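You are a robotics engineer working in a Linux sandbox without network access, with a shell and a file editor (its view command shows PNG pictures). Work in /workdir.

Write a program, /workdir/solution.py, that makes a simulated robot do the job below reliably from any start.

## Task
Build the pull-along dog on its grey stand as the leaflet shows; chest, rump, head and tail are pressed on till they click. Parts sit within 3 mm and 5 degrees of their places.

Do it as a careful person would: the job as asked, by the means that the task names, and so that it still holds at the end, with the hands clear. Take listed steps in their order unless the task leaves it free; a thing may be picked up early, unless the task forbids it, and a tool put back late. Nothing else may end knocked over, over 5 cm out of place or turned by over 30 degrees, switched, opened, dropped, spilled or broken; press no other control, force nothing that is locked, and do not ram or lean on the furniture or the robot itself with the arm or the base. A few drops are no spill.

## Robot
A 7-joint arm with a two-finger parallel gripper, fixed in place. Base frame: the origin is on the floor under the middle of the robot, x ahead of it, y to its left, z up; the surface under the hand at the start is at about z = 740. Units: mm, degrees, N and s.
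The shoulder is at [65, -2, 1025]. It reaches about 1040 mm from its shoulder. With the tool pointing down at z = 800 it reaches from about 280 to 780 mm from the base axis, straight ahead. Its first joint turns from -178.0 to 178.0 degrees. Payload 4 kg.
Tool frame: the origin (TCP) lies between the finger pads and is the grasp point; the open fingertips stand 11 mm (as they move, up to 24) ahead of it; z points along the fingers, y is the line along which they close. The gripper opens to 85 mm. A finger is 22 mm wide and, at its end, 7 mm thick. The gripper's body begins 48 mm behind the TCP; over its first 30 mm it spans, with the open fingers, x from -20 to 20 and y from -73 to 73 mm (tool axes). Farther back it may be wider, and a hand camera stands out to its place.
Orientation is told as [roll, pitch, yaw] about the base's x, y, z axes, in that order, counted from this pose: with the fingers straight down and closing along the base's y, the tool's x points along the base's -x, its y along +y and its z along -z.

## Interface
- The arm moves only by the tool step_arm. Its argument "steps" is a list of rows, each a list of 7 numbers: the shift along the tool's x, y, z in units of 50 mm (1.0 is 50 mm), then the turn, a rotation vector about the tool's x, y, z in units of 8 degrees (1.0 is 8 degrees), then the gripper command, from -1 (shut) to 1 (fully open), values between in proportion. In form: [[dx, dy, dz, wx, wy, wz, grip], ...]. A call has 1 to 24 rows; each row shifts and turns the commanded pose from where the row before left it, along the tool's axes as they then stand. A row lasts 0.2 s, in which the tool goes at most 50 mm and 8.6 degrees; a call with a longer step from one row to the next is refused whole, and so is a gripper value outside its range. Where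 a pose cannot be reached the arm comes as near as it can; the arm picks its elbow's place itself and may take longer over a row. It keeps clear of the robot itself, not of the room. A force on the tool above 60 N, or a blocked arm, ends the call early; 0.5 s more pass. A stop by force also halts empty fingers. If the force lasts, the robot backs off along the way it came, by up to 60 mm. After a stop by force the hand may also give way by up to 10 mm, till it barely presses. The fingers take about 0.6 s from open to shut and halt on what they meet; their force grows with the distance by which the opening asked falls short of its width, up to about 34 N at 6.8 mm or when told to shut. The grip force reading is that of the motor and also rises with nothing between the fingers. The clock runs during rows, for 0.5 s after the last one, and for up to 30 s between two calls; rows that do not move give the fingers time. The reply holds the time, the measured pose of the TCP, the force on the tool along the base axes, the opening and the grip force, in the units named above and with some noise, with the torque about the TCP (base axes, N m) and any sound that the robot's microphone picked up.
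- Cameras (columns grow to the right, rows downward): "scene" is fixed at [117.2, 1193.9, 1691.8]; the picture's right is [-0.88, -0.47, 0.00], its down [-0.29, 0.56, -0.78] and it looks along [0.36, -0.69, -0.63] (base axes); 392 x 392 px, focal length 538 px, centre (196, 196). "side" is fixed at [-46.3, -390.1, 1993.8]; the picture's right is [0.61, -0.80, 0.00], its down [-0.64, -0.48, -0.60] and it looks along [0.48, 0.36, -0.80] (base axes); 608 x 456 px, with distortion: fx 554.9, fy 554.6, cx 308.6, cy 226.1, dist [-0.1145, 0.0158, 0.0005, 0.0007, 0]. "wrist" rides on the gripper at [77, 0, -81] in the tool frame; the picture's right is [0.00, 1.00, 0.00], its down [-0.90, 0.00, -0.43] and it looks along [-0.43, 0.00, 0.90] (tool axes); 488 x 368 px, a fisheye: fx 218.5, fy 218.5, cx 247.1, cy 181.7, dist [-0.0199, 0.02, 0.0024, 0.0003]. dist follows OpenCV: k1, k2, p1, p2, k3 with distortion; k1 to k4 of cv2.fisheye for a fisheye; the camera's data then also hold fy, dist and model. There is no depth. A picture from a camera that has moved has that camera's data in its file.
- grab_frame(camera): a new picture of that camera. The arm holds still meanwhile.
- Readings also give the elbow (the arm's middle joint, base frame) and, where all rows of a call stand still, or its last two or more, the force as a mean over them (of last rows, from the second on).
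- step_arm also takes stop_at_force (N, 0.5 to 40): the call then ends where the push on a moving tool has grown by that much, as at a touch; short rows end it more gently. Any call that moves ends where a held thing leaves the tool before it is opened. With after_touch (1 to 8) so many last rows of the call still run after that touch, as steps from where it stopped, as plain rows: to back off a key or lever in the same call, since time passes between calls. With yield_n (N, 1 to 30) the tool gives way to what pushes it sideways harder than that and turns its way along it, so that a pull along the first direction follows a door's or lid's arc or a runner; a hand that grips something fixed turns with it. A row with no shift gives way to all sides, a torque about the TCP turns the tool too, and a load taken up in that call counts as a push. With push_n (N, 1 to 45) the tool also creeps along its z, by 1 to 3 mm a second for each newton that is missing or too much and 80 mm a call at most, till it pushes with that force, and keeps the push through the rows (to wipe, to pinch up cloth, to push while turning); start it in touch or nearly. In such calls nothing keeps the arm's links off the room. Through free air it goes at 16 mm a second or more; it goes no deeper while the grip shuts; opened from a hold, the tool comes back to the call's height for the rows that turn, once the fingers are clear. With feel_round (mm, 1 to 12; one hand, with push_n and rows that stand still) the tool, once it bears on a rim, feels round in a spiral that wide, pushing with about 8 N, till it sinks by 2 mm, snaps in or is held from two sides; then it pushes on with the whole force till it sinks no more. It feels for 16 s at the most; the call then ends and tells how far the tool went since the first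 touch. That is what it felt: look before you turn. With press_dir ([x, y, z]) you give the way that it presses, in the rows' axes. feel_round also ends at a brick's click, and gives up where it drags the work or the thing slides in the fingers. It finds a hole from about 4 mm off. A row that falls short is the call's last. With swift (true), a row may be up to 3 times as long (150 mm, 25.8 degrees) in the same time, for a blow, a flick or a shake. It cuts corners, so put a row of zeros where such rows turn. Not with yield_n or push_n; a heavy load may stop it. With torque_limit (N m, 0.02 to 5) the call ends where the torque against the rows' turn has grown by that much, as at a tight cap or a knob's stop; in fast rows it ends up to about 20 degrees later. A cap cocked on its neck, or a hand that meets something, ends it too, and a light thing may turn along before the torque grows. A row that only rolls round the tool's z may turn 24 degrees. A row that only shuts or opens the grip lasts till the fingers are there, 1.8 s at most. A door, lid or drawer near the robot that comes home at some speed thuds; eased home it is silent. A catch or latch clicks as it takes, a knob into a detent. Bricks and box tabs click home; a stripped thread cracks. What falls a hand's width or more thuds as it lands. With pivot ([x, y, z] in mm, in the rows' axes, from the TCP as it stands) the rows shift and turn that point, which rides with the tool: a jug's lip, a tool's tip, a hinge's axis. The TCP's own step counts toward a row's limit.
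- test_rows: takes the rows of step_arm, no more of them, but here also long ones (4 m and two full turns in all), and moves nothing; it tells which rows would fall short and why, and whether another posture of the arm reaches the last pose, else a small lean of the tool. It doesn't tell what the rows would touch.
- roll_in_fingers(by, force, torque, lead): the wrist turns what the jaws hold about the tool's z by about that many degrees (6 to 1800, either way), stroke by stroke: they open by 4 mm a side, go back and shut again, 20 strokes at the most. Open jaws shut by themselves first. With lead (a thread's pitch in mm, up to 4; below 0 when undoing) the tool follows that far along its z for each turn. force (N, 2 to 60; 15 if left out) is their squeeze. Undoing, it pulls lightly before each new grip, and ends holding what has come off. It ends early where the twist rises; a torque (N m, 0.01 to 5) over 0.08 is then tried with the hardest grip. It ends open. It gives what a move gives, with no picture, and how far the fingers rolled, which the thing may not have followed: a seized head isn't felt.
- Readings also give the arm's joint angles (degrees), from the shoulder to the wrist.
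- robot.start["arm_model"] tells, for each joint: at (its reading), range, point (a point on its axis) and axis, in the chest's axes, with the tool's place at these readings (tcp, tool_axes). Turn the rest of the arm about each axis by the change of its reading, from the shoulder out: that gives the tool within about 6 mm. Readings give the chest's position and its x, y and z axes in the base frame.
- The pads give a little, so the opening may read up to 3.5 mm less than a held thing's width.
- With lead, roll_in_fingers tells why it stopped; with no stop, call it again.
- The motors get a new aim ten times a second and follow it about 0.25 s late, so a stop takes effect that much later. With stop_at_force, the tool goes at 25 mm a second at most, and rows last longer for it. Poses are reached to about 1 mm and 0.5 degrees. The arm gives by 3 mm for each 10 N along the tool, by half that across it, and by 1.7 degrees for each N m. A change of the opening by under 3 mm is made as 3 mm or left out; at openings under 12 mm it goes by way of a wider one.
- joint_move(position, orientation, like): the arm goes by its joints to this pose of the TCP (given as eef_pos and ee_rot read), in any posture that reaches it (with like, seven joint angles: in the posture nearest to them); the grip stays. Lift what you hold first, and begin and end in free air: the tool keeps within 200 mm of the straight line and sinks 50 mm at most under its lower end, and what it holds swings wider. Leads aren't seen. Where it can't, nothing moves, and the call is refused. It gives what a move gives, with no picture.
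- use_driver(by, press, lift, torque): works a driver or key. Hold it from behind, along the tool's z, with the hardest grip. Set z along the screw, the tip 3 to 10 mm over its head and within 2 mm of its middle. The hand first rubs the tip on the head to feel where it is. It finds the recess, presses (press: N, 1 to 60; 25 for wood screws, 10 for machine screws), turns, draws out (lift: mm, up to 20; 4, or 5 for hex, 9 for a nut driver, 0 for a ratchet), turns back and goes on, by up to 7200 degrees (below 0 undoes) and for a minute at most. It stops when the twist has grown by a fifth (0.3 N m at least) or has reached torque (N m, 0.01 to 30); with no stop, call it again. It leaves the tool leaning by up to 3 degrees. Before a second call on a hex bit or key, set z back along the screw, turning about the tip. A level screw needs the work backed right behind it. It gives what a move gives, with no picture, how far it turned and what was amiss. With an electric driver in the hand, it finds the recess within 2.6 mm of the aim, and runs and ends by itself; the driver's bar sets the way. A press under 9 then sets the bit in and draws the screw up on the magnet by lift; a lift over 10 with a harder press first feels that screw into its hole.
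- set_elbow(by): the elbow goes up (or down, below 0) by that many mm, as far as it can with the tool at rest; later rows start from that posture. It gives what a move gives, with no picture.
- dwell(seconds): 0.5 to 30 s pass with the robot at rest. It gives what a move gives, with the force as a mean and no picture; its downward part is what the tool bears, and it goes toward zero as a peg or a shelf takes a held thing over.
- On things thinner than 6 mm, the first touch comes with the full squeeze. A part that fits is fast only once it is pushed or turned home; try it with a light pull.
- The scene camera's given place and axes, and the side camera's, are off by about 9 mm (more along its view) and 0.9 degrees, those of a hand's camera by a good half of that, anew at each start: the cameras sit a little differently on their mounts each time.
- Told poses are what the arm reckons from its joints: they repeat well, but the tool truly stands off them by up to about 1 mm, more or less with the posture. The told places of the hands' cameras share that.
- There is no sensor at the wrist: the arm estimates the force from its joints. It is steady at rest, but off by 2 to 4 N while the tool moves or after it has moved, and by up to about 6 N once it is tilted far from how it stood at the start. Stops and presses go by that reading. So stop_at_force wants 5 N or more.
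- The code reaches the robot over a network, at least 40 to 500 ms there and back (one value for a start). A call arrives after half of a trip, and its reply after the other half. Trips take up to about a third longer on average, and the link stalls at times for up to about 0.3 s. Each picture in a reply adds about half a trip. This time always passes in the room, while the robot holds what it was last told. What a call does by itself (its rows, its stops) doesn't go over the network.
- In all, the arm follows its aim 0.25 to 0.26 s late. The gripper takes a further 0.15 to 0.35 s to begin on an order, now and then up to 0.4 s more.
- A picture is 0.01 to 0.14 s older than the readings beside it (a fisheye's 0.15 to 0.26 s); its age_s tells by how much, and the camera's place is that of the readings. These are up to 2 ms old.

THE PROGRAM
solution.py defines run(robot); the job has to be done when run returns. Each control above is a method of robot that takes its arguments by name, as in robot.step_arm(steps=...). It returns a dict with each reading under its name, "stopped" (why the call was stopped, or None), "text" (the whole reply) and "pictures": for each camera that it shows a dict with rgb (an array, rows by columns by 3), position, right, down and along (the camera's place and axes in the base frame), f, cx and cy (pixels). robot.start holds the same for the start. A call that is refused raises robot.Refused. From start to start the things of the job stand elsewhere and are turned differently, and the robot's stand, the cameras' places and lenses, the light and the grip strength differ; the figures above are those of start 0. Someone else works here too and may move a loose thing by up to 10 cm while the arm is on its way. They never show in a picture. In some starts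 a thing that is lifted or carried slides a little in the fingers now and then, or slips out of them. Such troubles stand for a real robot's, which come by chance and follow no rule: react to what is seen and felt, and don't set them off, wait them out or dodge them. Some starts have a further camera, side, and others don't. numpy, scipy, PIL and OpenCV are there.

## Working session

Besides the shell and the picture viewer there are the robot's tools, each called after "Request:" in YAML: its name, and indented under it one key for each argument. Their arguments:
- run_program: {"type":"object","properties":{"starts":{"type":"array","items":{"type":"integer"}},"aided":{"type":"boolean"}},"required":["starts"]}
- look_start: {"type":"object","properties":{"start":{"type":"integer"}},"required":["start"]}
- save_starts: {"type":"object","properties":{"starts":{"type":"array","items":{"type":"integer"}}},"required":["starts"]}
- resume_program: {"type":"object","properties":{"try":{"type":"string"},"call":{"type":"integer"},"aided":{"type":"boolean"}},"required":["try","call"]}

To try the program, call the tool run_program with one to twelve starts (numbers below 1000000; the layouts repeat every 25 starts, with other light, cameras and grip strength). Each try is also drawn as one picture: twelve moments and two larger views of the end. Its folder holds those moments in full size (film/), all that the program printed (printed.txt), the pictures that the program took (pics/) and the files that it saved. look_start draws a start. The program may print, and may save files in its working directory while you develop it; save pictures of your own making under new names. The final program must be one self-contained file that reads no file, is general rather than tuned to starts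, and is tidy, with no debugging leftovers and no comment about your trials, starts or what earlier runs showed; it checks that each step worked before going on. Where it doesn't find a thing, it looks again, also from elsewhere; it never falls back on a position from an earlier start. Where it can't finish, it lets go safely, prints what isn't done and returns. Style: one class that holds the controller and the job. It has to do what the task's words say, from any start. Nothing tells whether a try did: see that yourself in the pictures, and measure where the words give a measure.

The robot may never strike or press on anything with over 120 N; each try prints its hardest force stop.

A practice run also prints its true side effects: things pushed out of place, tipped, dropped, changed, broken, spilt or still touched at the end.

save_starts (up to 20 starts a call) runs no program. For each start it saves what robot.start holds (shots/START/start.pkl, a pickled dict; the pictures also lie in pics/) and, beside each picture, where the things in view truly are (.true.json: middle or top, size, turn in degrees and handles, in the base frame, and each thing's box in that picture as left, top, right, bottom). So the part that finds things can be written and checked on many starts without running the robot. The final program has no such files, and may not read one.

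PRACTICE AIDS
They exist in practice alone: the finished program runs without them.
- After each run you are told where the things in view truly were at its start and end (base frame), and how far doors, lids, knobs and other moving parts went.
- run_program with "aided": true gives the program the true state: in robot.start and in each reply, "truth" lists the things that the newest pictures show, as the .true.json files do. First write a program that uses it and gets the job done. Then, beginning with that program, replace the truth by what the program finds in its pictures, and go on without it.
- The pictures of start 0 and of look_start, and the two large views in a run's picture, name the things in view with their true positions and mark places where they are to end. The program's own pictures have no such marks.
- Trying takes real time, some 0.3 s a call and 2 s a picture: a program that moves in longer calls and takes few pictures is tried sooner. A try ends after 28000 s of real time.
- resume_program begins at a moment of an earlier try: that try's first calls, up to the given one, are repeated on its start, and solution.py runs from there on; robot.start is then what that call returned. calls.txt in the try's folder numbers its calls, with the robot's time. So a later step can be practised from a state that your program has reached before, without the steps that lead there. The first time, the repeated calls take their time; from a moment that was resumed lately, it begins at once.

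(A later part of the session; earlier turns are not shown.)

```bash
cd /workdir; cut -c1-330 runs/012_start109/log.txt
```

```text
[0 0s] survey
[1 1s]     step_arm3 {} p=[484.7, -246.0, 1007.5] F=[0.1, 0.1, 0.1] gap=85.0 gf=0.1 mean force: [0.02, 0.01, 0.02] | joints allow a turn about the tool's z of: [70.0, -360.0]
[2 4s]     step_arm13 {} p=[416.5, -431.6, 1019.3] F=[-0.8, -0.6, 0.9] gap=85.0 gf=0.0 joints allow a turn about the tool's z of: [110.0, -280.0]
[3 5s]     step_arm1 {} p=[417.5, -431.1, 1021.0] F=[-0.7, -1.4, 0.8] gap=85.0 gf=0.0 joints allow a turn about the tool's z of: [110.0, -280.0]
[4 6s]     dwell0 {} p=[417.5, -431.1, 1020.7] F=[-0.7, -1.2, 0.8] gap=85.0 gf=0.1 mean force: [-0.59, -1.24, 0.81]
[5 6s]    shot 0 T([ 417.5 -431.1 1020.7] z=[   0    0 -100] x=[-72 -69  -1]) q [-38  37  26  61 -16  85 -76]
[6 9s]     step_arm9 {} p=[542.6, -253.5, 1019.2] F=[-1.4, -1.6, -0.1] gap=85.0 gf=0.0 joints allow a turn about the tool's z of: [110.0, -280.0]
[7 10s]     step_arm1 {} p=[544.1, -253.7, 1020.5] F=[-1.8, -1.7, 0.2] gap=85.0 gf=0.0 joints allow a turn about the tool's z of: [110.0, -290.0]
[8 11s]     dwell0 {} p=[544.0, -253.5, 1020.7] F=[-2.0, -1.5, 0.1] gap=85.0 gf=0.1 mean force: [-1.98, -1.43, 0.25]
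[9 11s]    shot 1 T([ 544.  -253.5 1020.7] z=[   0    0 -100] x=[-42 -91   0]) q [-17  34  21  64 -12  83 -79]
[10 14s]     step_arm8 {} p=[598.3, -41.6, 1021.0] F=[-0.8, -0.9, 1.1] gap=85.0 gf=0.0 joints allow a turn about the tool's z of: [110.0, -290.0]
[11 15s]     step_arm1 {} p=[599.1, -42.2, 1019.6] F=[-1.3, -1.6, 0.5] gap=85.0 gf=0.0 joints allow a turn about the tool's z of: [110.0, -290.0]
[12 16s]     dwell0 {} p=[599.2, -42.3, 1019.7] F=[-1.4, -1.7, 0.7] gap=85.0 gf=0.0 mean force: [-1.51, -1.83, 0.61]
[13 16s]    shot 2 T([ 599.2  -42.3 1019.7] z=[   0    0 -100] x=[  -7 -100    0]) q [  3  33  15  66  -8  82 -83]
[14 18s]     step_arm7 {} p=[574.3, 175.9, 1020.6] F=[-1.1, -2.3, 0.2] gap=85.0 gf=0.0 joints allow a turn about the tool's z of: [100.0, -300.0]
[15 19s]     step_arm1 {} p=[573.7, 175.0, 1019.5] F=[-1.8, -1.3, 1.3] gap=85.0 gf=0.1 joints allow a turn about the tool's z of: [100.0, -300.0]
[16 20s]     dwell0 {} p=[573.7, 175.1, 1019.7] F=[-1.7, -1.3, 1.4] gap=85.0 gf=0.0 mean force: [-1.67, -1.14, 1.4]
[17 20s]    shot 3 T([ 573.7  175.1 1019.7] z=[   0    0 -100] x=[ 29 -96   0]) q [ 23  33   9  66  -5  81 -88]
[18 23s]     step_arm7 {} p=[471.9, 369.6, 1021.3] F=[0.0, -2.6, 0.1] gap=85.0 gf=0.0 joints allow a turn about the tool's z of: [90.0, -300.0]
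[19 24s]     step_arm1 {} p=[473.5, 369.5, 1020.3] F=[-0.6, -0.2, 0.8] gap=85.0 gf=0.0 joints allow a turn about the tool's z of: [90.0, -300.0]
[20 25s]     dwell0 {} p=[473.5, 369.5, 1020.4] F=[-0.4, -0.3, 0.6] gap=85.0 gf=0.0 mean force: [-0.44, -0.19, 0.65]
[21 25s]    shot 4 T([ 473.5  369.5 1020.4] z=[   0    1 -100] x=[ 62 -79  -1]) q [ 42  35   1  62  -1  83 -93]
[21 25s]   review [5] -> False 8.6s
[21 25s] calibrate [5]
[22 35s]     step_arm3 {} p=[473.5, 369.5, 1020.4] F=[-0.4, -0.2, 0.5] gap=85.0 gf=0.0 mean force: [-0.42, -0.17, 0.65] | joints allow a turn about the tool's z of: [90.0, -300.0]
[23 38s]     step_arm13 {} p=[605.9, 44.7, 1021.7] F=[-0.6, 0.0, -0.1] gap=85.0 gf=0.1 joints allow a turn about the tool's z of: [110.0, -290.0]
[24 40s]     step_arm4 {} p=[606.5, 45.3, 869.4] F=[-1.3, -2.1, -0.1] gap=85.0 gf=0.1 joints allow a turn about the tool's z of: [130.0, -300.0]
[25 41s]     dwell0 {} p=[606.1, 45.2, 869.1] F=[-2.2, -1.9, -0.7] gap=85.0 gf=0.2 mean force: [-2.2, -1.97, -0.58]
[26 41s]    shot 5 T([606.1  45.2 869.1] z=[ -3  25 -97] x=[ 15 -96 -26]) q [ -1  43   5  78 -20  64 -67]
[27 46s]     step_arm17 {} p=[645.4, 99.3, 869.6] F=[-0.9, -0.2, 0.7] gap=85.0 gf=0.1 joints allow a turn about the tool's z of: [190.0, -190.0]
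[28 46s]     step_arm1 {} p=[645.5, 98.9, 868.6] F=[0.4, -2.6, 1.8] gap=85.0 gf=0.0 joints allow a turn about the tool's z of: [190.0, -190.0]
[29 48s]     dwell0 {} p=[645.5, 98.9, 868.5] F=[-0.4, -2.5, 2.3] gap=85.0 gf=0.1 mean force: [-0.34, -2.39, 2.19]
[30 48s]    shot 6 T([645.5  98.9 868.5] z=[-25  -4 -97] x=[ 95  15 -26]) q [ 7 61 -7 42  6 93 -3]
[31 52s]     step_arm18 {} p=[592.3, 138.7, 869.7] F=[-0.9, 0.5, 0.4] gap=85.0 gf=0.1 joints allow a turn about the tool's z of: [290.0, -130.0]
[32 53s]     step_arm1 {} p=[591.7, 137.8, 869.3] F=[0.1, -0.1, 0.0] gap=85.0 gf=0.0 joints allow a turn about the tool's z of: [290.0, -130.0]
[33 54s]     dwell0 {} p=[591.6, 137.9, 869.2] F=[0.1, 0.3, 0.1] gap=85.0 gf=0.1 mean force: [0.11, 0.07, -0.03]
[34 54s]    shot 7 T([591.6 137.9 869.2] z=[  3 -25 -97] x=[-14  96 -26]) q [ 11  46 -22  76  32  69  57]
[34 54s] fetch chassis [T([600.2  93.7 770.3] z=[  0   0 100] x=[  0 100   0])]
[34 54s]   plan chassis@[521.4 279.2 754.7] e=0.79 a=0.88 [T([600.2  93.7 770.3] z=[  0   0 100] x=[  0 100   0])] -> [T([29.   0.  25.2] z=[   0    0 -100] x=[-100    0    0]) 40.00 T([600.2  93.7 770.3] z=[  0   0 100] x=[  0 100   0]) True] 0.7s
[35 58s]     step_arm3 {} p=[591.6, 137.9, 869.2] F=[0.0, 0.0, 0.2] gap=85.0 gf=0.0 mean force: [0.1, 0.08, 0.03] | joints allow a turn about the tool's z of: [290.0, -130.0]
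[36 60s]     step_arm10 {} p=[515.1, 260.9, 868.8] F=[-2.8, -1.2, 0.7] gap=85.0 gf=0.0 joints allow a turn about the tool's z of: [260.0, -170.0]
[37 61s]     step_arm2 {} p=[517.2, 260.1, 819.5] F=[-1.1, -0.7, 0.1] gap=85.0 gf=0.1 joints allow a turn about the tool's z of: [260.0, -170.0]
[38 62s]     dwell0 {} p=[516.9, 259.9, 819.7] F=[-1.0, -0.6, 0.2] gap=85.0 gf=0.0 mean force: [-1.01, -0.53, 0.06]
[39 62s]    shot 8 T([516.9 259.9 819.7] z=[   0   -1 -100] x=[25 97 -1]) q [ 17  45 -22  87  21  52  29]
[39 62s]   reidentify [v] chassis@[521.  279.6 754.8] e=0.88 a=0.91 -> chassis@[521.  279.6 754.8] e=0.88 a=0.91 0.8s
[39 62s] take chassis@[521.  279.6 754.8] e=0.88 a=0.91 T([29.   0.  25.2] z=[   0    0 -100] x=[-100    0    0]) 40.00
[40 65s]     step_arm3 {} p=[516.9, 259.9, 819.6] F=[-1.7, -0.3, 0.1] gap=64.4 gf=0.1 mean force: [-1.48, -0.28, 0.26] | joints allow a turn about the tool's z of: [260.0, -170.0]
[41 66s]     step_arm1 {} p=[515.1, 260.8, 803.4] F=[0.1, -0.9, 0.5] gap=64.4 gf=0.0 joints allow a turn about the tool's z of: [260.0, -180.0]
[42 68s]     step_arm4 {'stop_at_force': 10} p=[515.5, 261.0, 764.7] F=[-0.2, -0.8, 0.9] gap=64.0 gf=0.1 joints allow a turn about the tool's z of: [260.0, -180.0]
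[43 70s]     step_arm3 {} p=[515.5, 260.9, 765.0] F=[-0.3, -0.4, 1.3] gap=40.2 gf=32.7 mean force: [-0.04, -0.71, 1.21] | joints allow a turn about the tool's z of: [260.0, -180.0]
[44 71s]     step_arm3 {} p=[515.8, 261.1, 804.9] F=[-1.9, -2.6, -1.8] gap=40.2 gf=32.5 joints allow a turn about the tool's z of: [260.0, -180.0]
[44 71s] insert stand@[600.2  93.7 760.8] e=0.73 a=0.85 T([ 0.  0. 30.] z=[  0   0 100] x=[100   0   0])
[45 77s]     step_arm22 {} p=[574.9, 166.1, 847.4] F=[-0.7, -0.8, -0.5] gap=40.2 gf=32.9 joints allow a turn about the tool's z of: [160.0, -270.0]
[46 79s]     step_arm9 {} p=[601.9, 122.1, 848.5] F=[-0.8, 0.4, -2.3] gap=40.2 gf=32.4 joints allow a turn about the tool's z of: [110.0, -320.0]
[47 80s]     step_arm1 {} p=[600.4, 122.2, 823.4] F=[-0.7, -0.6, -0.6] gap=40.2 gf=32.3 joints allow a turn about the tool's z of: [110.0, -320.0]
[48 81s]     dwell0 {} p=[600.3, 121.9, 823.4] F=[-0.8, -0.3, -0.4] gap=40.2 gf=32.8 mean force: [-0.71, -0.44, -0.33]
[49 81s]    shot 9 T([600.3 121.9 823.4] z=[   0    0 -100] x=[   0 -100    0]) q [ 23  46  18  82 -16  55 -91]
[49 81s]   measure_load [stand@[599.9  94.6 761.1] e=0.73 a=0.85] -> [0.89 0.98] 0.3s
[50 82s]     step_arm1 {} p=[598.8, 125.5, 813.0] F=[-0.5, -1.1, 0.5] gap=40.2 gf=32.7 joints allow a turn about the tool's z of: [110.0, -320.0]
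[51 84s]     dwell0 {} p=[599.3, 125.6, 813.5] F=[-0.6, -1.0, 0.4] gap=40.2 gf=32.5 mean force: [-0.48, -1.1, 0.41]
[52 84s]    shot 10 T([599.3 125.6 813.5] z=[   1    1 -100] x=[   0 -100   -1]) q [ 23  47  18  83 -16  53 -90]
[52 84s]   measure_load [stand@[600.1  95.1 761.2] e=0.73 a=0.85] -> [0.89 0.97] 0.2s
[53 86s]     step_arm5 {'stop_at_force': 8} p=[600.2, 125.3, 795.1] F=[-0.4, -1.5, 1.3] gap=40.2 gf=32.6 joints allow a turn about the tool's z of: [110.0, -320.0]
[53 86s]    short [ 0.1 -0.2 -0.3]
[53 86s] release
[54 87s]     step_arm3 {} p=[600.2, 125.3, 793.8] F=[0.2, -2.7, -0.5] gap=48.4 gf=0.1 mean force: [0.14, -2.16, -0.01] | joints allow a turn about the tool's z of: [110.0, -320.0]
[55 88s]     step_arm3 {} p=[599.4, 125.0, 849.5] F=[0.4, -1.5, 0.1] gap=48.4 gf=0.1 joints allow a turn about the tool's z of: [110.0, -320.0]
[56 90s]     step_arm3 {} p=[599.9, 124.8, 848.7] F=[0.1, -2.0, 0.7] gap=85.0 gf=0.2 mean force: [-0.04, -1.99, 0.87] | joints allow a turn about the tool's z of: [110.0, -320.0]
[57 91s]     dwell0 {} p=[599.9, 124.7, 848.7] F=[0.0, -2.1, 0.8] gap=85.0 gf=0.1 mean force: [0.02, -2.05, 0.87]
[58 91s]    shot 11 T([599.9 124.7 848.7] z=[   1    1 -100] x=[   0 -100   -1]) q [ 23  44  19  80 -16  58 -91]
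[58 91s]    seat [ 0.1 -0.2 -0.6] [-0.3  0.1 -0.1] [0.9 0.9]
[58 91s] fetch wheels [24]
[58 91s]   plan wheels@[656.4 197.9 761.9] e=0.68 a=0.84 [24] -> [T([ 0.   0.  16.5] z=[   0    0 -100] x=[   0 -100    0]) 8.00 T([435.2 293.6 762. ] z=[  0   0 100] x=[-94 -34   0]) False] 1.6s
[59 94s]     step_arm3 {} p=[599.9, 124.7, 848.7] F=[-0.1, -2.1, 0.9] gap=85.0 gf=0.2 mean force: [0.0, -2.03, 0.87] | joints allow a turn about the tool's z of: [110.0, -320.0]
[60 98s]     step_arm17 {} p=[656.1, 197.7, 848.7] F=[-2.0, -1.1, -0.5] gap=85.0 gf=0.1 joints allow a turn about the tool's z of: [170.0, -230.0]
[61 100s]     step_arm1 {} p=[656.4, 198.1, 833.3] F=[-0.9, -1.9, -0.4] gap=85.0 gf=0.1 joints allow a turn about the tool's z of: [170.0, -230.0]
[62 101s]     dwell0 {} p=[656.4, 198.1, 834.0] F=[-1.0, -1.9, -0.2] gap=85.0 gf=0.0 mean force: [-1.05, -1.9, -0.24]
[63 101s]    shot 12 T([656.4 198.1 834. ] z=[   0    1 -100] x=[ 99 -11  -1]) q [ 18  54  -1  59   1  66 -25]
[63 101s]   reidentify [v] wheels@[657.2 198.4 762.1] e=0.82 a=0.91 -> wheels@[657.2 198.4 762.1] e=0.82 a=0.91 0.3s
[63 101s] take wheels@[657.2 198.4 762.1] e=0.82 a=0.91 T([ 0.   0.  16.5] z=[   0    0 -100] x=[   0 -100    0]) 8.00
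[64 103s]     step_arm3 {} p=[656.4, 198.1, 833.9] F=[-1.2, -1.8, -0.1] gap=31.6 gf=0.0 mean force: [-1.06, -1.92, -0.24] | joints allow a turn about the tool's z of: [170.0, -230.0]
[65 104s]     step_arm1 {} p=[656.5, 198.7, 817.6] F=[-0.7, -0.6, 2.0] gap=31.6 gf=0.1 joints allow a turn about the tool's z of: [170.0, -230.0]
[66 106s]     step_arm4 {'stop_at_force': 10} p=[657.7, 198.2, 777.0] F=[-2.1, -0.5, 0.8] gap=31.6 gf=0.1 joints allow a turn about the tool's z of: [180.0, -230.0]
[67 108s]     step_arm3 {} p=[657.7, 198.2, 777.3] F=[-1.9, -0.8, 1.2] gap=7.4 gf=32.4 mean force: [-1.88, -0.73, 0.94] | joints allow a turn about the tool's z of: [180.0, -230.0]
[68 109s]     step_arm3 {} p=[657.4, 198.5, 817.0] F=[-1.1, -0.9, -0.2] gap=7.4 gf=32.7 joints allow a turn about the tool's z of: [170.0, -230.0]
[68 109s] put_down T([435.2 293.6 762. ] z=[  0   0 100] x=[-94 -34   0])
[69 114s]     step_arm22 {} p=[457.8, 291.7, 867.2] F=[-1.7, -0.7, 0.6] gap=7.4 gf=32.9 joints allow a turn about the tool's z of: [290.0, -160.0]
[70 116s]     step_arm2 {} p=[435.4, 295.5, 867.1] F=[-0.2, -1.3, 0.8] gap=7.4 gf=32.5 joints allow a turn about the tool's z of: [300.0, -160.0]
[71 116s]     step_arm2 {} p=[434.2, 293.6, 806.8] F=[0.3, -0.7, -0.1] gap=7.4 gf=32.7 joints allow a turn about the tool's z of: [300.0, -150.0]
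[72 118s]     dwell0 {} p=[434.7, 293.6, 806.7] F=[0.9, -0.6, -0.1] gap=7.4 gf=33.1 mean force: [0.68, -0.55, -0.15]
[73 118s]    shot 13 T([434.7 293.6 806.7] z=[  -1    0 -100] x=[-35  94   0]) q [ 20  43 -28  98  26  46  50]
[73 118s]   measure_load -> [0.66] 0.2s
[74 119s]     step_arm1 {} p=[435.0, 296.0, 788.2] F=[-1.4, -1.1, 0.1] gap=7.4 gf=32.5 joints allow a turn about the tool's z of: [300.0, -160.0]
[75 120s]     step_arm3 {'stop_at_force': 6} p=[434.2, 296.0, 777.9] F=[-0.7, -1.3, 0.2] gap=7.4 gf=32.5 joints allow a turn about the tool's z of: [300.0, -160.0]
[75 120s] release
[76 122s]     step_arm3 {} p=[434.3, 296.0, 777.9] F=[-0.8, -1.1, 0.5] gap=16.4 gf=0.0 mean force: [-0.84, -1.24, 0.36] | joints allow a turn about the tool's z of: [300.0, -160.0]
[77 123s]     step_arm3 {} p=[435.0, 297.2, 832.3] F=[-0.5, -0.2, -1.3] gap=16.4 gf=0.1 joints allow a turn about the tool's z of: [300.0, -160.0]
[78 125s]     step_arm3 {} p=[434.5, 296.9, 832.7] F=[0.2, -0.4, -1.1] gap=85.0 gf=0.0 mean force: [0.12, -0.47, -0.9] | joints allow a turn about the tool's z of: [300.0, -160.0]
[78 125s]   plan wheels@[435.2 293.6 762. ] e=0.82 a=0.91 [24] -> [T([-0.   0.   4.5] z=[   0    0 -100] x=[-100    0    0]) 70.00 T([600.2 154.6 782.8] z=[ -1   0 100] x=[  0 100   0]) True] 0.1s
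[79 126s]     step_arm3 {} p=[434.5, 297.0, 832.7] F=[0.2, -0.2, -0.9] gap=85.0 gf=0.0 mean force: [0.19, -0.39, -0.94] | joints allow a turn about the tool's z of: [300.0, -160.0]
[80 130s]     step_arm17 {} p=[435.2, 293.8, 833.2] F=[-1.1, -1.0, -0.7] gap=85.0 gf=0.1 joints allow a turn about the tool's z of: [210.0, -250.0]
[81 131s]     step_arm1 {} p=[435.5, 293.2, 821.0] F=[-1.1, -0.6, 0.6] gap=85.0 gf=0.1 joints allow a turn about the tool's z of: [210.0, -250.0]
[82 132s]     dwell0 {} p=[435.5, 293.2, 821.1] F=[-1.4, -0.7, 0.7] gap=85.0 gf=0.2 mean force: [-1.32, -0.76, 0.66]
[83 132s]    shot 14 T([435.5 293.2 821.1] z=[   0    0 -100] x=[94 34  0]) q [ 35  38  -4  98   4  44 -22]
[83 132s]   reidentify [v] wheels@[432.2 293.  762.4] e=0.79 a=0.89 -> wheels@[432.2 293.  762.4] e=0.79 a=0.89 0.4s
[83 132s] take wheels@[432.2 293.  762.4] e=0.79 a=0.89 T([-0.   0.   4.5] z=[   0    0 -100] x=[-100    0    0]) 70.00
[84 134s]     step_arm3 {} p=[435.5, 293.2, 821.0] F=[-1.2, -0.8, 0.7] gap=85.0 gf=0.1 mean force: [-1.33, -0.81, 0.69] | joints allow a turn about the tool's z of: [210.0, -250.0]
[85 135s]     step_arm1 {} p=[432.5, 293.2, 805.0] F=[0.0, -1.7, 0.8] gap=85.0 gf=0.1 joints allow a turn about the tool's z of: [210.0, -250.0]
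[86 138s]     step_arm4 {'stop_at_force': 10} p=[431.6, 293.4, 766.7] F=[-0.3, -1.2, 0.8] gap=85.0 gf=0.0 joints allow a turn about the tool's z of: [210.0, -250.0]
[87 139s]     step_arm3 {} p=[431.7, 293.2, 766.7] F=[-0.6, -1.1, 1.0] gap=69.8 gf=32.5 mean force: [-0.48, -1.01, 0.98] | joints allow a turn about the tool's z of: [210.0, -250.0]
[88 141s]     step_arm3 {} p=[431.4, 293.6, 807.0] F=[-0.5, -0.9, 0.7] gap=69.8 gf=32.9 joints allow a turn about the tool's z of: [210.0, -250.0]
[88 141s] insert chassis@[600.  103.8 785. ] e=0.88 a=0.91 T([60.  0. 13.] z=[  0   0 100] x=[100   0   0])
[89 146s]     step_arm21 {} p=[601.2, 156.3, 864.8] F=[-2.1, -0.8, 0.2] gap=69.8 gf=32.6 joints allow a turn about the tool's z of: [100.0, -320.0]
[90 147s]     step_arm2 {} p=[600.8, 154.4, 814.3] F=[-0.5, -2.7, 0.6] gap=69.8 gf=32.4 joints allow a turn about the tool's z of: [110.0, -320.0]
[91 148s]     dwell0 {} p=[600.5, 154.5, 814.2] F=[-0.6, -3.4, -0.4] gap=69.8 gf=32.6 mean force: [-0.64, -3.33, -0.37]
< truncated lines 116-219 >
...4] z=[ -1   0 100] x=[  0 100   0])] -> [T([20.   0.  74.5] z=[   0    0 -100] x=[-100    0    0]) 13.80 T([600.  143.2 787.4] z=[ -1   0 100] x=[  0 100   0]) True] 0.3s
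[167 265s]     step_arm3 {} p=[416.0, 225.6, 849.2] F=[0.1, 0.1, -0.5] gap=85.0 gf=0.1 mean force: [-0.17, 0.07, -0.53] | joints allow a turn about the tool's z of: [320.0, -180.0]
[167 265s] straighten
[168 267s]     step_arm5 {} p=[415.8, 224.8, 1010.8] F=[-0.3, -0.6, 0.5] gap=85.0 gf=0.2 joints allow a turn about the tool's z of: [280.0, -200.0]
[169 272s]     joint_move0 {} p=[457.4, 248.1, 1040.0] F=[-2.5, -1.0, 0.5] gap=85.0 gf=0.1 
[170 275s]     step_arm11 {} p=[433.1, 272.4, 1039.9] F=[0.7, -0.4, -0.5] gap=85.0 gf=0.0 joints allow a turn about the tool's z of: [350.0, -60.0]
[171 277s]     step_arm5 {} p=[433.0, 273.0, 868.9] F=[-0.5, -1.4, 0.2] gap=85.0 gf=0.0 joints allow a turn about the tool's z of: [350.0, -110.0]
[172 278s]     dwell0 {} p=[433.1, 273.0, 869.3] F=[-0.6, -1.4, -0.1] gap=85.0 gf=0.1 mean force: [-0.5, -1.44, 0.06]
[173 278s]    shot 26 T([433.1 273.  869.3] z=[   0    0 -100] x=[-94  34   0]) q [ 30  32  -9  98   6  50 118]
[173 278s]   reidentify [v] chest@[416.1 279.6 774.6] e=0.91 a=0.96 -> chest@[416.1 279.6 774.6] e=0.91 a=0.96 0.5s
[173 278s] take chest@[416.1 279.6 774.6] e=0.91 a=0.96 T([20.   0.  74.5] z=[   0    0 -100] x=[-100    0    0]) 13.80
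[174 280s]     step_arm3 {} p=[433.1, 273.0, 869.3] F=[-0.6, -1.2, 0.1] gap=37.4 gf=0.1 mean force: [-0.54, -1.44, 0.06] | joints allow a turn about the tool's z of: [350.0, -110.0]
[175 281s]     step_arm1 {} p=[434.4, 273.2, 852.3] F=[-0.3, -2.0, 1.8] gap=37.4 gf=0.0 joints allow a turn about the tool's z of: [350.0, -110.0]
[176 283s]     step_arm4 {'stop_at_force': 10} p=[435.0, 272.6, 814.0] F=[-1.1, -2.3, 1.9] gap=37.4 gf=0.2 joints allow a turn about the tool's z of: [360.0, -110.0]
[177 285s]     step_arm3 {} p=[434.9, 272.6, 813.8] F=[-0.9, -2.5, 1.2] gap=14.0 gf=32.9 mean force: [-0.94, -2.29, 1.41] | joints allow a turn about the tool's z of: [360.0, -110.0]
[178 286s]     step_arm3 {} p=[434.7, 272.8, 854.8] F=[-1.0, -1.3, -2.1] gap=14.0 gf=32.6 joints allow a turn about the tool's z of: [350.0, -110.0]
[178 286s] insert chassis@[600.  104.4 784.4] e=0.88 a=0.91 T([48. -0. 18.] z=[  0   0 100] x=[100   0   0])
[179 292s]     step_arm22 {} p=[507.6, 237.1, 915.8] F=[-0.5, 0.3, -0.6] gap=14.0 gf=33.0 joints allow a turn about the tool's z of: [250.0, -190.0]
[180 297s]     step_arm22 {} p=[581.7, 181.8, 917.8] F=[-1.3, -0.8, 0.0] gap=14.0 gf=31.9 joints allow a turn about the tool's z of: [140.0, -290.0]
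[181 299s]     step_arm6 {} p=[600.4, 163.3, 916.1] F=[-2.0, 0.7, -1.8] gap=14.0 gf=33.1 joints allow a turn about the tool's z of: [110.0, -310.0]
[182 300s]     step_arm1 {} p=[598.8, 163.2, 891.6] F=[-1.1, -1.2, 1.7] gap=14.0 gf=32.7 joints allow a turn about the tool's z of: [110.0, -320.0]
[183 301s]     dwell0 {} p=[598.6, 163.6, 891.9] F=[-0.4, -0.3, 1.0] gap=14.0 gf=32.9 mean force: [-0.33, -0.32, 0.94]
[184 301s]    shot 27 T([598.6 163.6 891.9] z=[   1    0 -100] x=[   0 -100    0]) q [ 42  48  50  76 -37  71 -80]
[184 301s]   measure_load [chassis@[599.8 103.5 784.5] e=0.88 a=0.91] -> [0.81 0.90] 0.2s
[185 302s]     step_arm1 {} p=[600.2, 162.9, 883.2] F=[-1.8, 0.0, -1.8] gap=14.0 gf=32.3 joints allow a turn about the tool's z of: [110.0, -320.0]
[186 303s]     dwell0 {} p=[599.8, 163.0, 882.8] F=[-2.0, 0.0, -2.0] gap=14.0 gf=32.5 mean force: [-1.97, -0.04, -2.03]
[187 303s]    shot 28 T([599.8 163.  882.8] z=[   2    2 -100] x=[  -1 -100   -2]) q [ 41  48  49  78 -39  70 -79]
[187 303s]   measure_load [chassis@[599.7 103.9 784.6] e=0.88 a=0.91] -> [0.81 0.88] 0.2s
[188 305s]     step_arm6 {'stop_at_force': 8} p=[598.8, 163.2, 863.7] F=[1.6, 0.2, 3.3] gap=14.0 gf=32.9 joints allow a turn about the tool's z of: [110.0, -320.0]
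[188 305s]    short [-0.1  0.   0.4]
[189 308s]     step_arm8 {'push_n': 30, 'press_dir': [0.02, 0.02, 1.0]} p=[599.8, 164.0, 859.6] F=[-4.0, -1.0, 27.2] gap=14.0 gf=33.0 mean force: [-3.69, -0.58, 22.79] | joints allow a turn about the tool's z of: [110.0, -320.0] | heard: snap
[189 308s]    short [ 0.9  0.8 -3.7]
[189 308s] release
[190 310s]     step_arm3 {} p=[599.0, 163.7, 859.7] F=[0.5, -1.3, 2.1] gap=21.8 gf=0.0 mean force: [0.65, -1.26, 2.08] | joints allow a turn about the tool's z of: [110.0, -320.0]
[191 311s]     step_arm3 {} p=[597.8, 161.8, 898.2] F=[0.1, -0.7, 0.1] gap=21.8 gf=0.0 joints allow a turn about the tool's z of: [110.0, -320.0]
[192 313s]     step_arm3 {} p=[597.6, 161.3, 897.8] F=[-0.5, -0.5, 1.1] gap=85.0 gf=0.1 mean force: [-0.17, -0.62, 0.48] | joints allow a turn about the tool's z of: [110.0, -320.0]
[193 314s]     dwell0 {} p=[597.6, 161.2, 897.7] F=[-0.5, -0.3, 1.0] gap=85.0 gf=0.0 mean force: [-0.41, -0.31, 1.0]
[194 314s]    shot 29 T([597.6 161.2 897.7] z=[   2    2 -100] x=[   0 -100   -2]) q [ 42  47  50  77 -38  71 -79]
[194 314s]    seat [ 0.4  0.1 -1.1] [0.1 0.8 0.3] [0.9 0.9]
[194 314s] fetch rump [T([599.3  45.8 787.6] z=[ -1   0 100] x=[  1 100   0])]
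[194 314s]   plan rump@[ 404.9 -252.9  762.3] e=0.67 a=0.82 [T([599.3  45.8 787.6] z=[ -1   0 100] x=[  1 100   0])] -> [T([ 3.8  0.  42.2] z=[-26   0 -97] x=[ 97   0 -26]) 40.20 T([599.3  45.8 787.6] z=[ -1   0 100] x=[  1 100   0]) True] 0.5s
[195 316s]     step_arm3 {} p=[597.6, 161.2, 897.7] F=[-0.4, -0.3, 1.1] gap=85.0 gf=0.0 mean force: [-0.39, -0.31, 1.02] | joints allow a turn about the tool's z of: [110.0, -320.0]
[195 316s] straighten
[196 318s]     step_arm3 {} p=[597.8, 160.9, 1010.3] F=[1.0, 1.5, 0.2] gap=85.0 gf=0.1 joints allow a turn about the tool's z of: [100.0, -290.0]
[197 321s]     joint_move0 {} p=[502.3, 135.5, 1040.5] F=[-1.2, -0.2, 1.7] gap=85.0 gf=0.2 
[198 325s]     step_arm16 {} p=[399.2, -270.1, 1038.9] F=[-0.7, -0.9, 0.0] gap=85.0 gf=0.0 joints allow a turn about the tool's z of: [160.0, -300.0]
[199 326s]     step_arm6 {} p=[399.5, -269.6, 835.2] F=[0.4, 0.3, 1.7] gap=85.0 gf=0.1 joints allow a turn about the tool's z of: [170.0, -300.0]
[200 328s]     dwell0 {} p=[399.8, -269.9, 835.7] F=[0.9, -0.2, 1.0] gap=85.0 gf=0.0 mean force: [0.92, -0.01, 0.89]
[201 328s]    shot 30 T([ 399.8 -269.9  835.7] z=[  7  25 -97] x=[-29 -92 -26]) q [-40  37  12 100 -24  55 -42]
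[201 328s]   reidentify [v] rump@[ 406.  -250.3  761.2] e=0.83 a=0.95 -> rump@[ 406.  -250.3  761.2] e=0.83 a=0.95 0.5s
[201 328s] take rump@[ 406.  -250.3  761.2] e=0.83 a=0.95 T([ 3.8  0.  42.2] z=[-26   0 -97] x=[ 97   0 -26]) 40.20
[202 330s]     step_arm3 {} p=[399.8, -269.8, 835.6] F=[1.0, -0.2, 0.8] gap=64.0 gf=0.0 mean force: [0.92, -0.02, 0.86] | joints allow a turn about the tool's z of: [170.0, -300.0]
[203 331s]     step_arm1 {} p=[402.8, -263.3, 817.8] F=[0.4, -0.7, 0.9] gap=64.0 gf=0.1 joints allow a turn about the tool's z of: [170.0, -300.0]
[204 333s]     step_arm4 {'stop_at_force': 10} p=[404.5, -253.2, 781.5] F=[0.1, -0.7, 0.8] gap=64.0 gf=0.1 joints allow a turn about the tool's z of: [160.0, -300.0]
[205 335s]     step_arm3 {} p=[404.5, -254.2, 781.4] F=[-0.6, 0.0, -0.2] gap=40.2 gf=33.1 mean force: [-0.59, -0.34, -0.14] | joints allow a turn about the tool's z of: [160.0, -300.0]
[206 336s]     step_arm3 {} p=[404.7, -253.8, 822.5] F=[-1.4, -0.8, -0.2] gap=40.2 gf=33.0 joints allow a turn about the tool's z of: [170.0, -300.0]
[206 336s] insert chassis@[599.7 103.  784.6] e=0.88 a=0.91 T([-48.   0.  18.] z=[  0   0 100] x=[100   0   0])
[207 341s]     step_arm22 {} p=[490.0, -157.3, 908.8] F=[-1.0, -1.4, -1.3] gap=40.2 gf=32.5 joints allow a turn about the tool's z of: [220.0, -240.0]
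[208 346s]     step_arm22 {} p=[576.3, -8.0, 910.0] F=[-2.1, -1.1, 0.0] gap=40.2 gf=32.9 joints allow a turn about the tool's z of: [280.0, -150.0]
[209 348s]     step_arm7 {} p=[599.7, 50.3, 909.4] F=[0.4, -2.1, -0.5] gap=40.2 gf=33.2 joints allow a turn about the tool's z of: [300.0, -130.0]
[210 349s]     step_arm2 {} p=[599.0, 49.7, 860.6] F=[-0.5, -0.1, -1.4] gap=40.2 gf=32.2 joints allow a turn about the tool's z of: [300.0, -140.0]
[211 350s]     dwell0 {} p=[598.8, 49.6, 860.1] F=[-0.4, -0.2, -1.7] gap=40.2 gf=32.9 mean force: [-0.42, 0.1, -1.81]
[212 350s]    shot 31 T([598.8  49.6 860.1] z=[  1 -26 -97] x=[  1  97 -26]) q [  1  46 -24  79  34  67  55]
[212 350s]   measure_load [chassis@[599.7 103.  784.6] e=0.88 a=0.91] -> [0.64 0.00] 0.2s
[213 352s]     step_arm1 {} p=[599.0, 51.5, 850.1] F=[-0.5, -1.4, 1.6] gap=40.2 gf=33.3 joints allow a turn about the tool's z of: [300.0, -140.0]
[214 353s]     dwell0 {} p=[599.4, 51.7, 849.8] F=[-0.6, -2.0, 0.7] gap=40.2 gf=33.1 mean force: [-0.54, -1.87, 0.9]
[215 353s]    shot 32 T([599.4  51.7 849.8] z=[  0 -25 -97] x=[  1  97 -25]) q [  1  47 -24  79  34  66  55]
[215 353s]   measure_load [chassis@[599.7 103.  784.6] e=0.88 a=0.91] -> [0.67 0.00] 0.2s
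[216 355s]     step_arm6 {'stop_at_force': 8} p=[599.8, 51.8, 841.7] F=[-0.6, 0.5, 0.8] gap=40.2 gf=32.6 joints allow a turn about the tool's z of: [300.0, -140.0] | stopped in row 6: the force on the tool changed by as much as was asked; the commanded pose now lies on the row's line, as far along as the tool got
[216 355s]    short [ 0.6 -0.2 11.9]
[217 361s]     step_arm3 {'push_n': 10, 'feel_round': 4, 'press_dir': [0.25, -0.01, 0.97]} p=[599.8, 49.3, 829.5] F=[-1.3, -0.3, 0.0] gap=40.2 gf=33.3 mean force: [-1.46, -0.14, 6.22] | joints allow a turn about the tool's z of: [300.0, -140.0] | the tool went since the first touch: [0.1, -2.5, -12.1] | heard: snap | stopped in 
[217 361s]    short [ 0.6 -2.7 -0.3]
[218 363s]     step_arm8 {'push_n': 30, 'press_dir': [0.25, -0.01, 0.97]} p=[600.4, 49.7, 826.3] F=[-8.3, -1.0, 27.6] gap=40.2 gf=32.6 mean force: [-7.99, -1.29, 22.7] | joints allow a turn about the tool's z of: [300.0, -140.0]
[218 363s]    short [ 1.2 -2.3 -3.5]
[218 363s] release
[219 366s]     step_arm3 {} p=[599.9, 49.7, 826.5] F=[1.1, -1.1, -0.8] gap=48.4 gf=0.0 mean force: [1.07, -1.02, -0.84] | joints allow a turn about the tool's z of: [300.0, -140.0]
[220 367s]     step_arm3 {} p=[599.6, 63.0, 862.4] F=[0.6, -1.9, 0.7] gap=48.4 gf=0.1 joints allow a turn about the tool's z of: [290.0, -140.0]
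[221 368s]     step_arm3 {} p=[599.8, 62.8, 862.4] F=[0.3, -2.1, 1.4] gap=85.0 gf=0.1 mean force: [0.18, -1.87, 1.29] | joints allow a turn about the tool's z of: [290.0, -140.0]
[222 370s]     dwell0 {} p=[599.8, 62.8, 862.4] F=[0.2, -1.8, 1.4] gap=85.0 gf=0.2 mean force: [0.2, -1.87, 1.29]
[223 370s]    shot 33 T([599.8  62.8 862.4] z=[  0 -24 -97] x=[  0  97 -24]) q [  1  46 -24  78  33  67  56]
[223 370s]    seat [-2.5 -0.6 -0.6] [ 0.4 -0.9  0.2] [0.8 0. ]
[223 370s] fetch collar [24]
[223 370s]   plan collar@[518.5 543.7 745. ] e=0.77 a=0.76 [24] -> [T([-0.  -0.  26.9] z=[   0    0 -100] x=[87 50  0]) 38.00 T([599.6 162.8 830.3] z=[  0   1 100] x=[ 50 -87   1]) True] 1.6s
[224 373s]     step_arm3 {} p=[599.7, 62.8, 862.4] F=[0.2, -1.9, 1.1] gap=85.0 gf=0.0 mean force: [0.18, -1.81, 1.27] | joints allow a turn about the tool's z of: [290.0, -140.0]
[225 378s]     step_arm20 {} p=[517.6, 541.9, 912.6] F=[-0.4, 0.6, 1.4] gap=85.0 gf=0.0 joints allow a turn about the tool's z of: [0.0, 0.0]
[226 379s]     step_arm3 {} p=[519.2, 545.6, 822.1] F=[1.1, -1.2, -0.9] gap=85.0 gf=0.0 joints allow a turn about the tool's z of: [200.0, -150.0]
[227 380s]     dwell0 {} p=[519.3, 545.6, 822.4] F=[0.0, -1.9, -0.3] gap=85.0 gf=0.1 mean force: [0.27, -1.93, -0.22]
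[228 380s]    shot 34 T([519.3 545.6 822.4] z=[   0   -1 -100] x=[25 97 -1]) q [ 47  73 -18  20  17  87  22]
[228 380s]   reidentify [v] collar@[517.6 544.2 744.9] e=0.95 a=0.84 -> collar@[517.6 544.2 744.9] e=0.95 a=0.84 0.2s
[228 380s] take collar@[517.6 544.2 744.9] e=0.95 a=0.84 T([-0.  -0.  26.9] z=[   0    0 -100] x=[87 50  0]) 38.00
[229 383s]     step_arm3 {} p=[519.3, 545.6, 822.2] F=[0.3, -1.8, -0.1] gap=62.4 gf=0.1 mean force: [0.25, -1.91, -0.22] | joints allow a turn about the tool's z of: [200.0, -150.0]
[230 384s]     step_arm1 {} p=[517.8, 543.9, 805.1] F=[-0.5, 0.0, 0.3] gap=62.4 gf=0.1 joints allow a turn about the tool's z of: [200.0, -160.0]
[231 386s]     step_arm4 {'stop_at_force': 10} p=[517.8, 544.4, 766.1] F=[0.7, -0.4, 1.1] gap=62.4 gf=0.1 joints allow a turn about the tool's z of: [200.0, -160.0]
[232 388s]     step_arm3 {} p=[517.9, 544.3, 766.4] F=[0.9, -0.5, 1.0] gap=37.4 gf=32.5 mean force: [0.68, -0.4, 1.14] | joints allow a turn about the tool's z of: [200.0, -160.0]
[233 389s]     step_arm3 {} p=[517.4, 545.0, 805.7] F=[0.7, -0.8, -0.1] gap=37.4 gf=32.7 joints allow a turn about the tool's z of: [200.0, -160.0]
[233 389s] insert chest@[599.6 142.7 821.5] e=0.91 a=0.96 T([20. -0. 44.] z=[  0   0 100] x=[-87 -50   0])
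[234 391s]     step_arm22 {} p=[515.3, 543.6, 913.5] F=[-0.6, -0.7, 0.5] gap=37.4 gf=32.3 out of reach, approached as far as the arm can: row 5 (row 5: joint 4 at its end (1 is at the shoulder); short by 13.0 mm and 0.0 degrees) | joints allow a turn about the tool's z of: [200.0, -150.0]
[234 391s] Traceback (most recent call last):
  File "solution.py", line 1232, in run
    try: b.build()
         ~~~~~~~^^
  File "solution.py", line 1176, in build
    self.insert(host, inverse(host.pose) @ target)
    ~~~~~~~~~~~^^^^^^^^^^^^^^^^^^^^^^^^^^^^^^^^^^^
  File "solution.py", line 1222, in g
    t = time.process_time(); r = f(s, *a, **k)
                                 ~^^^^^^^^^^^^
  File "solution.py", line 1146, in insert
    self.travel(shifted(host.pose @ place @ inverse(part.pose), hover + 10 * Z))
    ~~~~~~~~~~~^^^^^^^^^^^^^^^^^^^^^^^^^^^^^^^^^^^^^^^^^^^^^^^^^^^^^^^^^^^^^^^^^
  File "solution.py", line 597, in travel
    self.move(*self.route(target, joints, 18), stride=40 if self.load is None else 30)
    ~~~~~~~~~^^^^^^^^^^^^^^^^^^^^^^^^^^^^^^^^^^^^^^^^^^^^^^^^^^^^^^^^^^^^^^^^^^^^^^^^^
  File "solution.py", line 539, in move
    self.follow(list(waypoints), stride)
    ~~~~~~~~~~~^^^^^^^^^^^^^^^^^^^^^^^^^
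  File "solution.py", line 528, in follow
    raise RuntimeError("the arm fell short of its path")
RuntimeError: the arm fell short of its path

[234 391s] mount [-0.2  1.7  0.9] [-0.2 -0.2 -0.6] cpu 30.882129069
[234 391s] item stand@[599.9  94.5 761.1] e=0.73 a=0.85 True
[234 391s] item leaflet@[863.1 116.1 872.4] e=0.69 a=0.92 False
[234 391s] item head@[508.8 102.3 761.3] e=0.79 a=0.87 False
[234 391s] item block@[ 632.3 -323.1  765. ] e=0.84 a=0.93 False
[234 391s] item tail@[ 610.8 -368.   810.5] e=0.80 a=0.65 False
[234 391s] item ear@[ 700.4 -179.4  745.8] e=0.76 a=0.77 False
[234 391s] item ear@[ 751.3 -183.7  746. ] e=0.76 a=0.77 False
[234 391s] item chassis@[599.7 103.  784.6] e=0.88 a=0.91 True
[234 391s] item wheels@[600.  154.5 783.5] e=0.79 a=0.89 True
[234 391s] item wheels@[600.2  35.2 784.1] e=0.76 a=0.87 True
[234 391s] item chest@[599.6 142.7 821.5] e=0.91 a=0.96 True
[234 391s] item rump@[599.8  43.  809. ] e=0.83 a=0.95 True
[234 391s] item collar@[-0.1 -0.2 21.5] e=0.95 a=0.84 False
```

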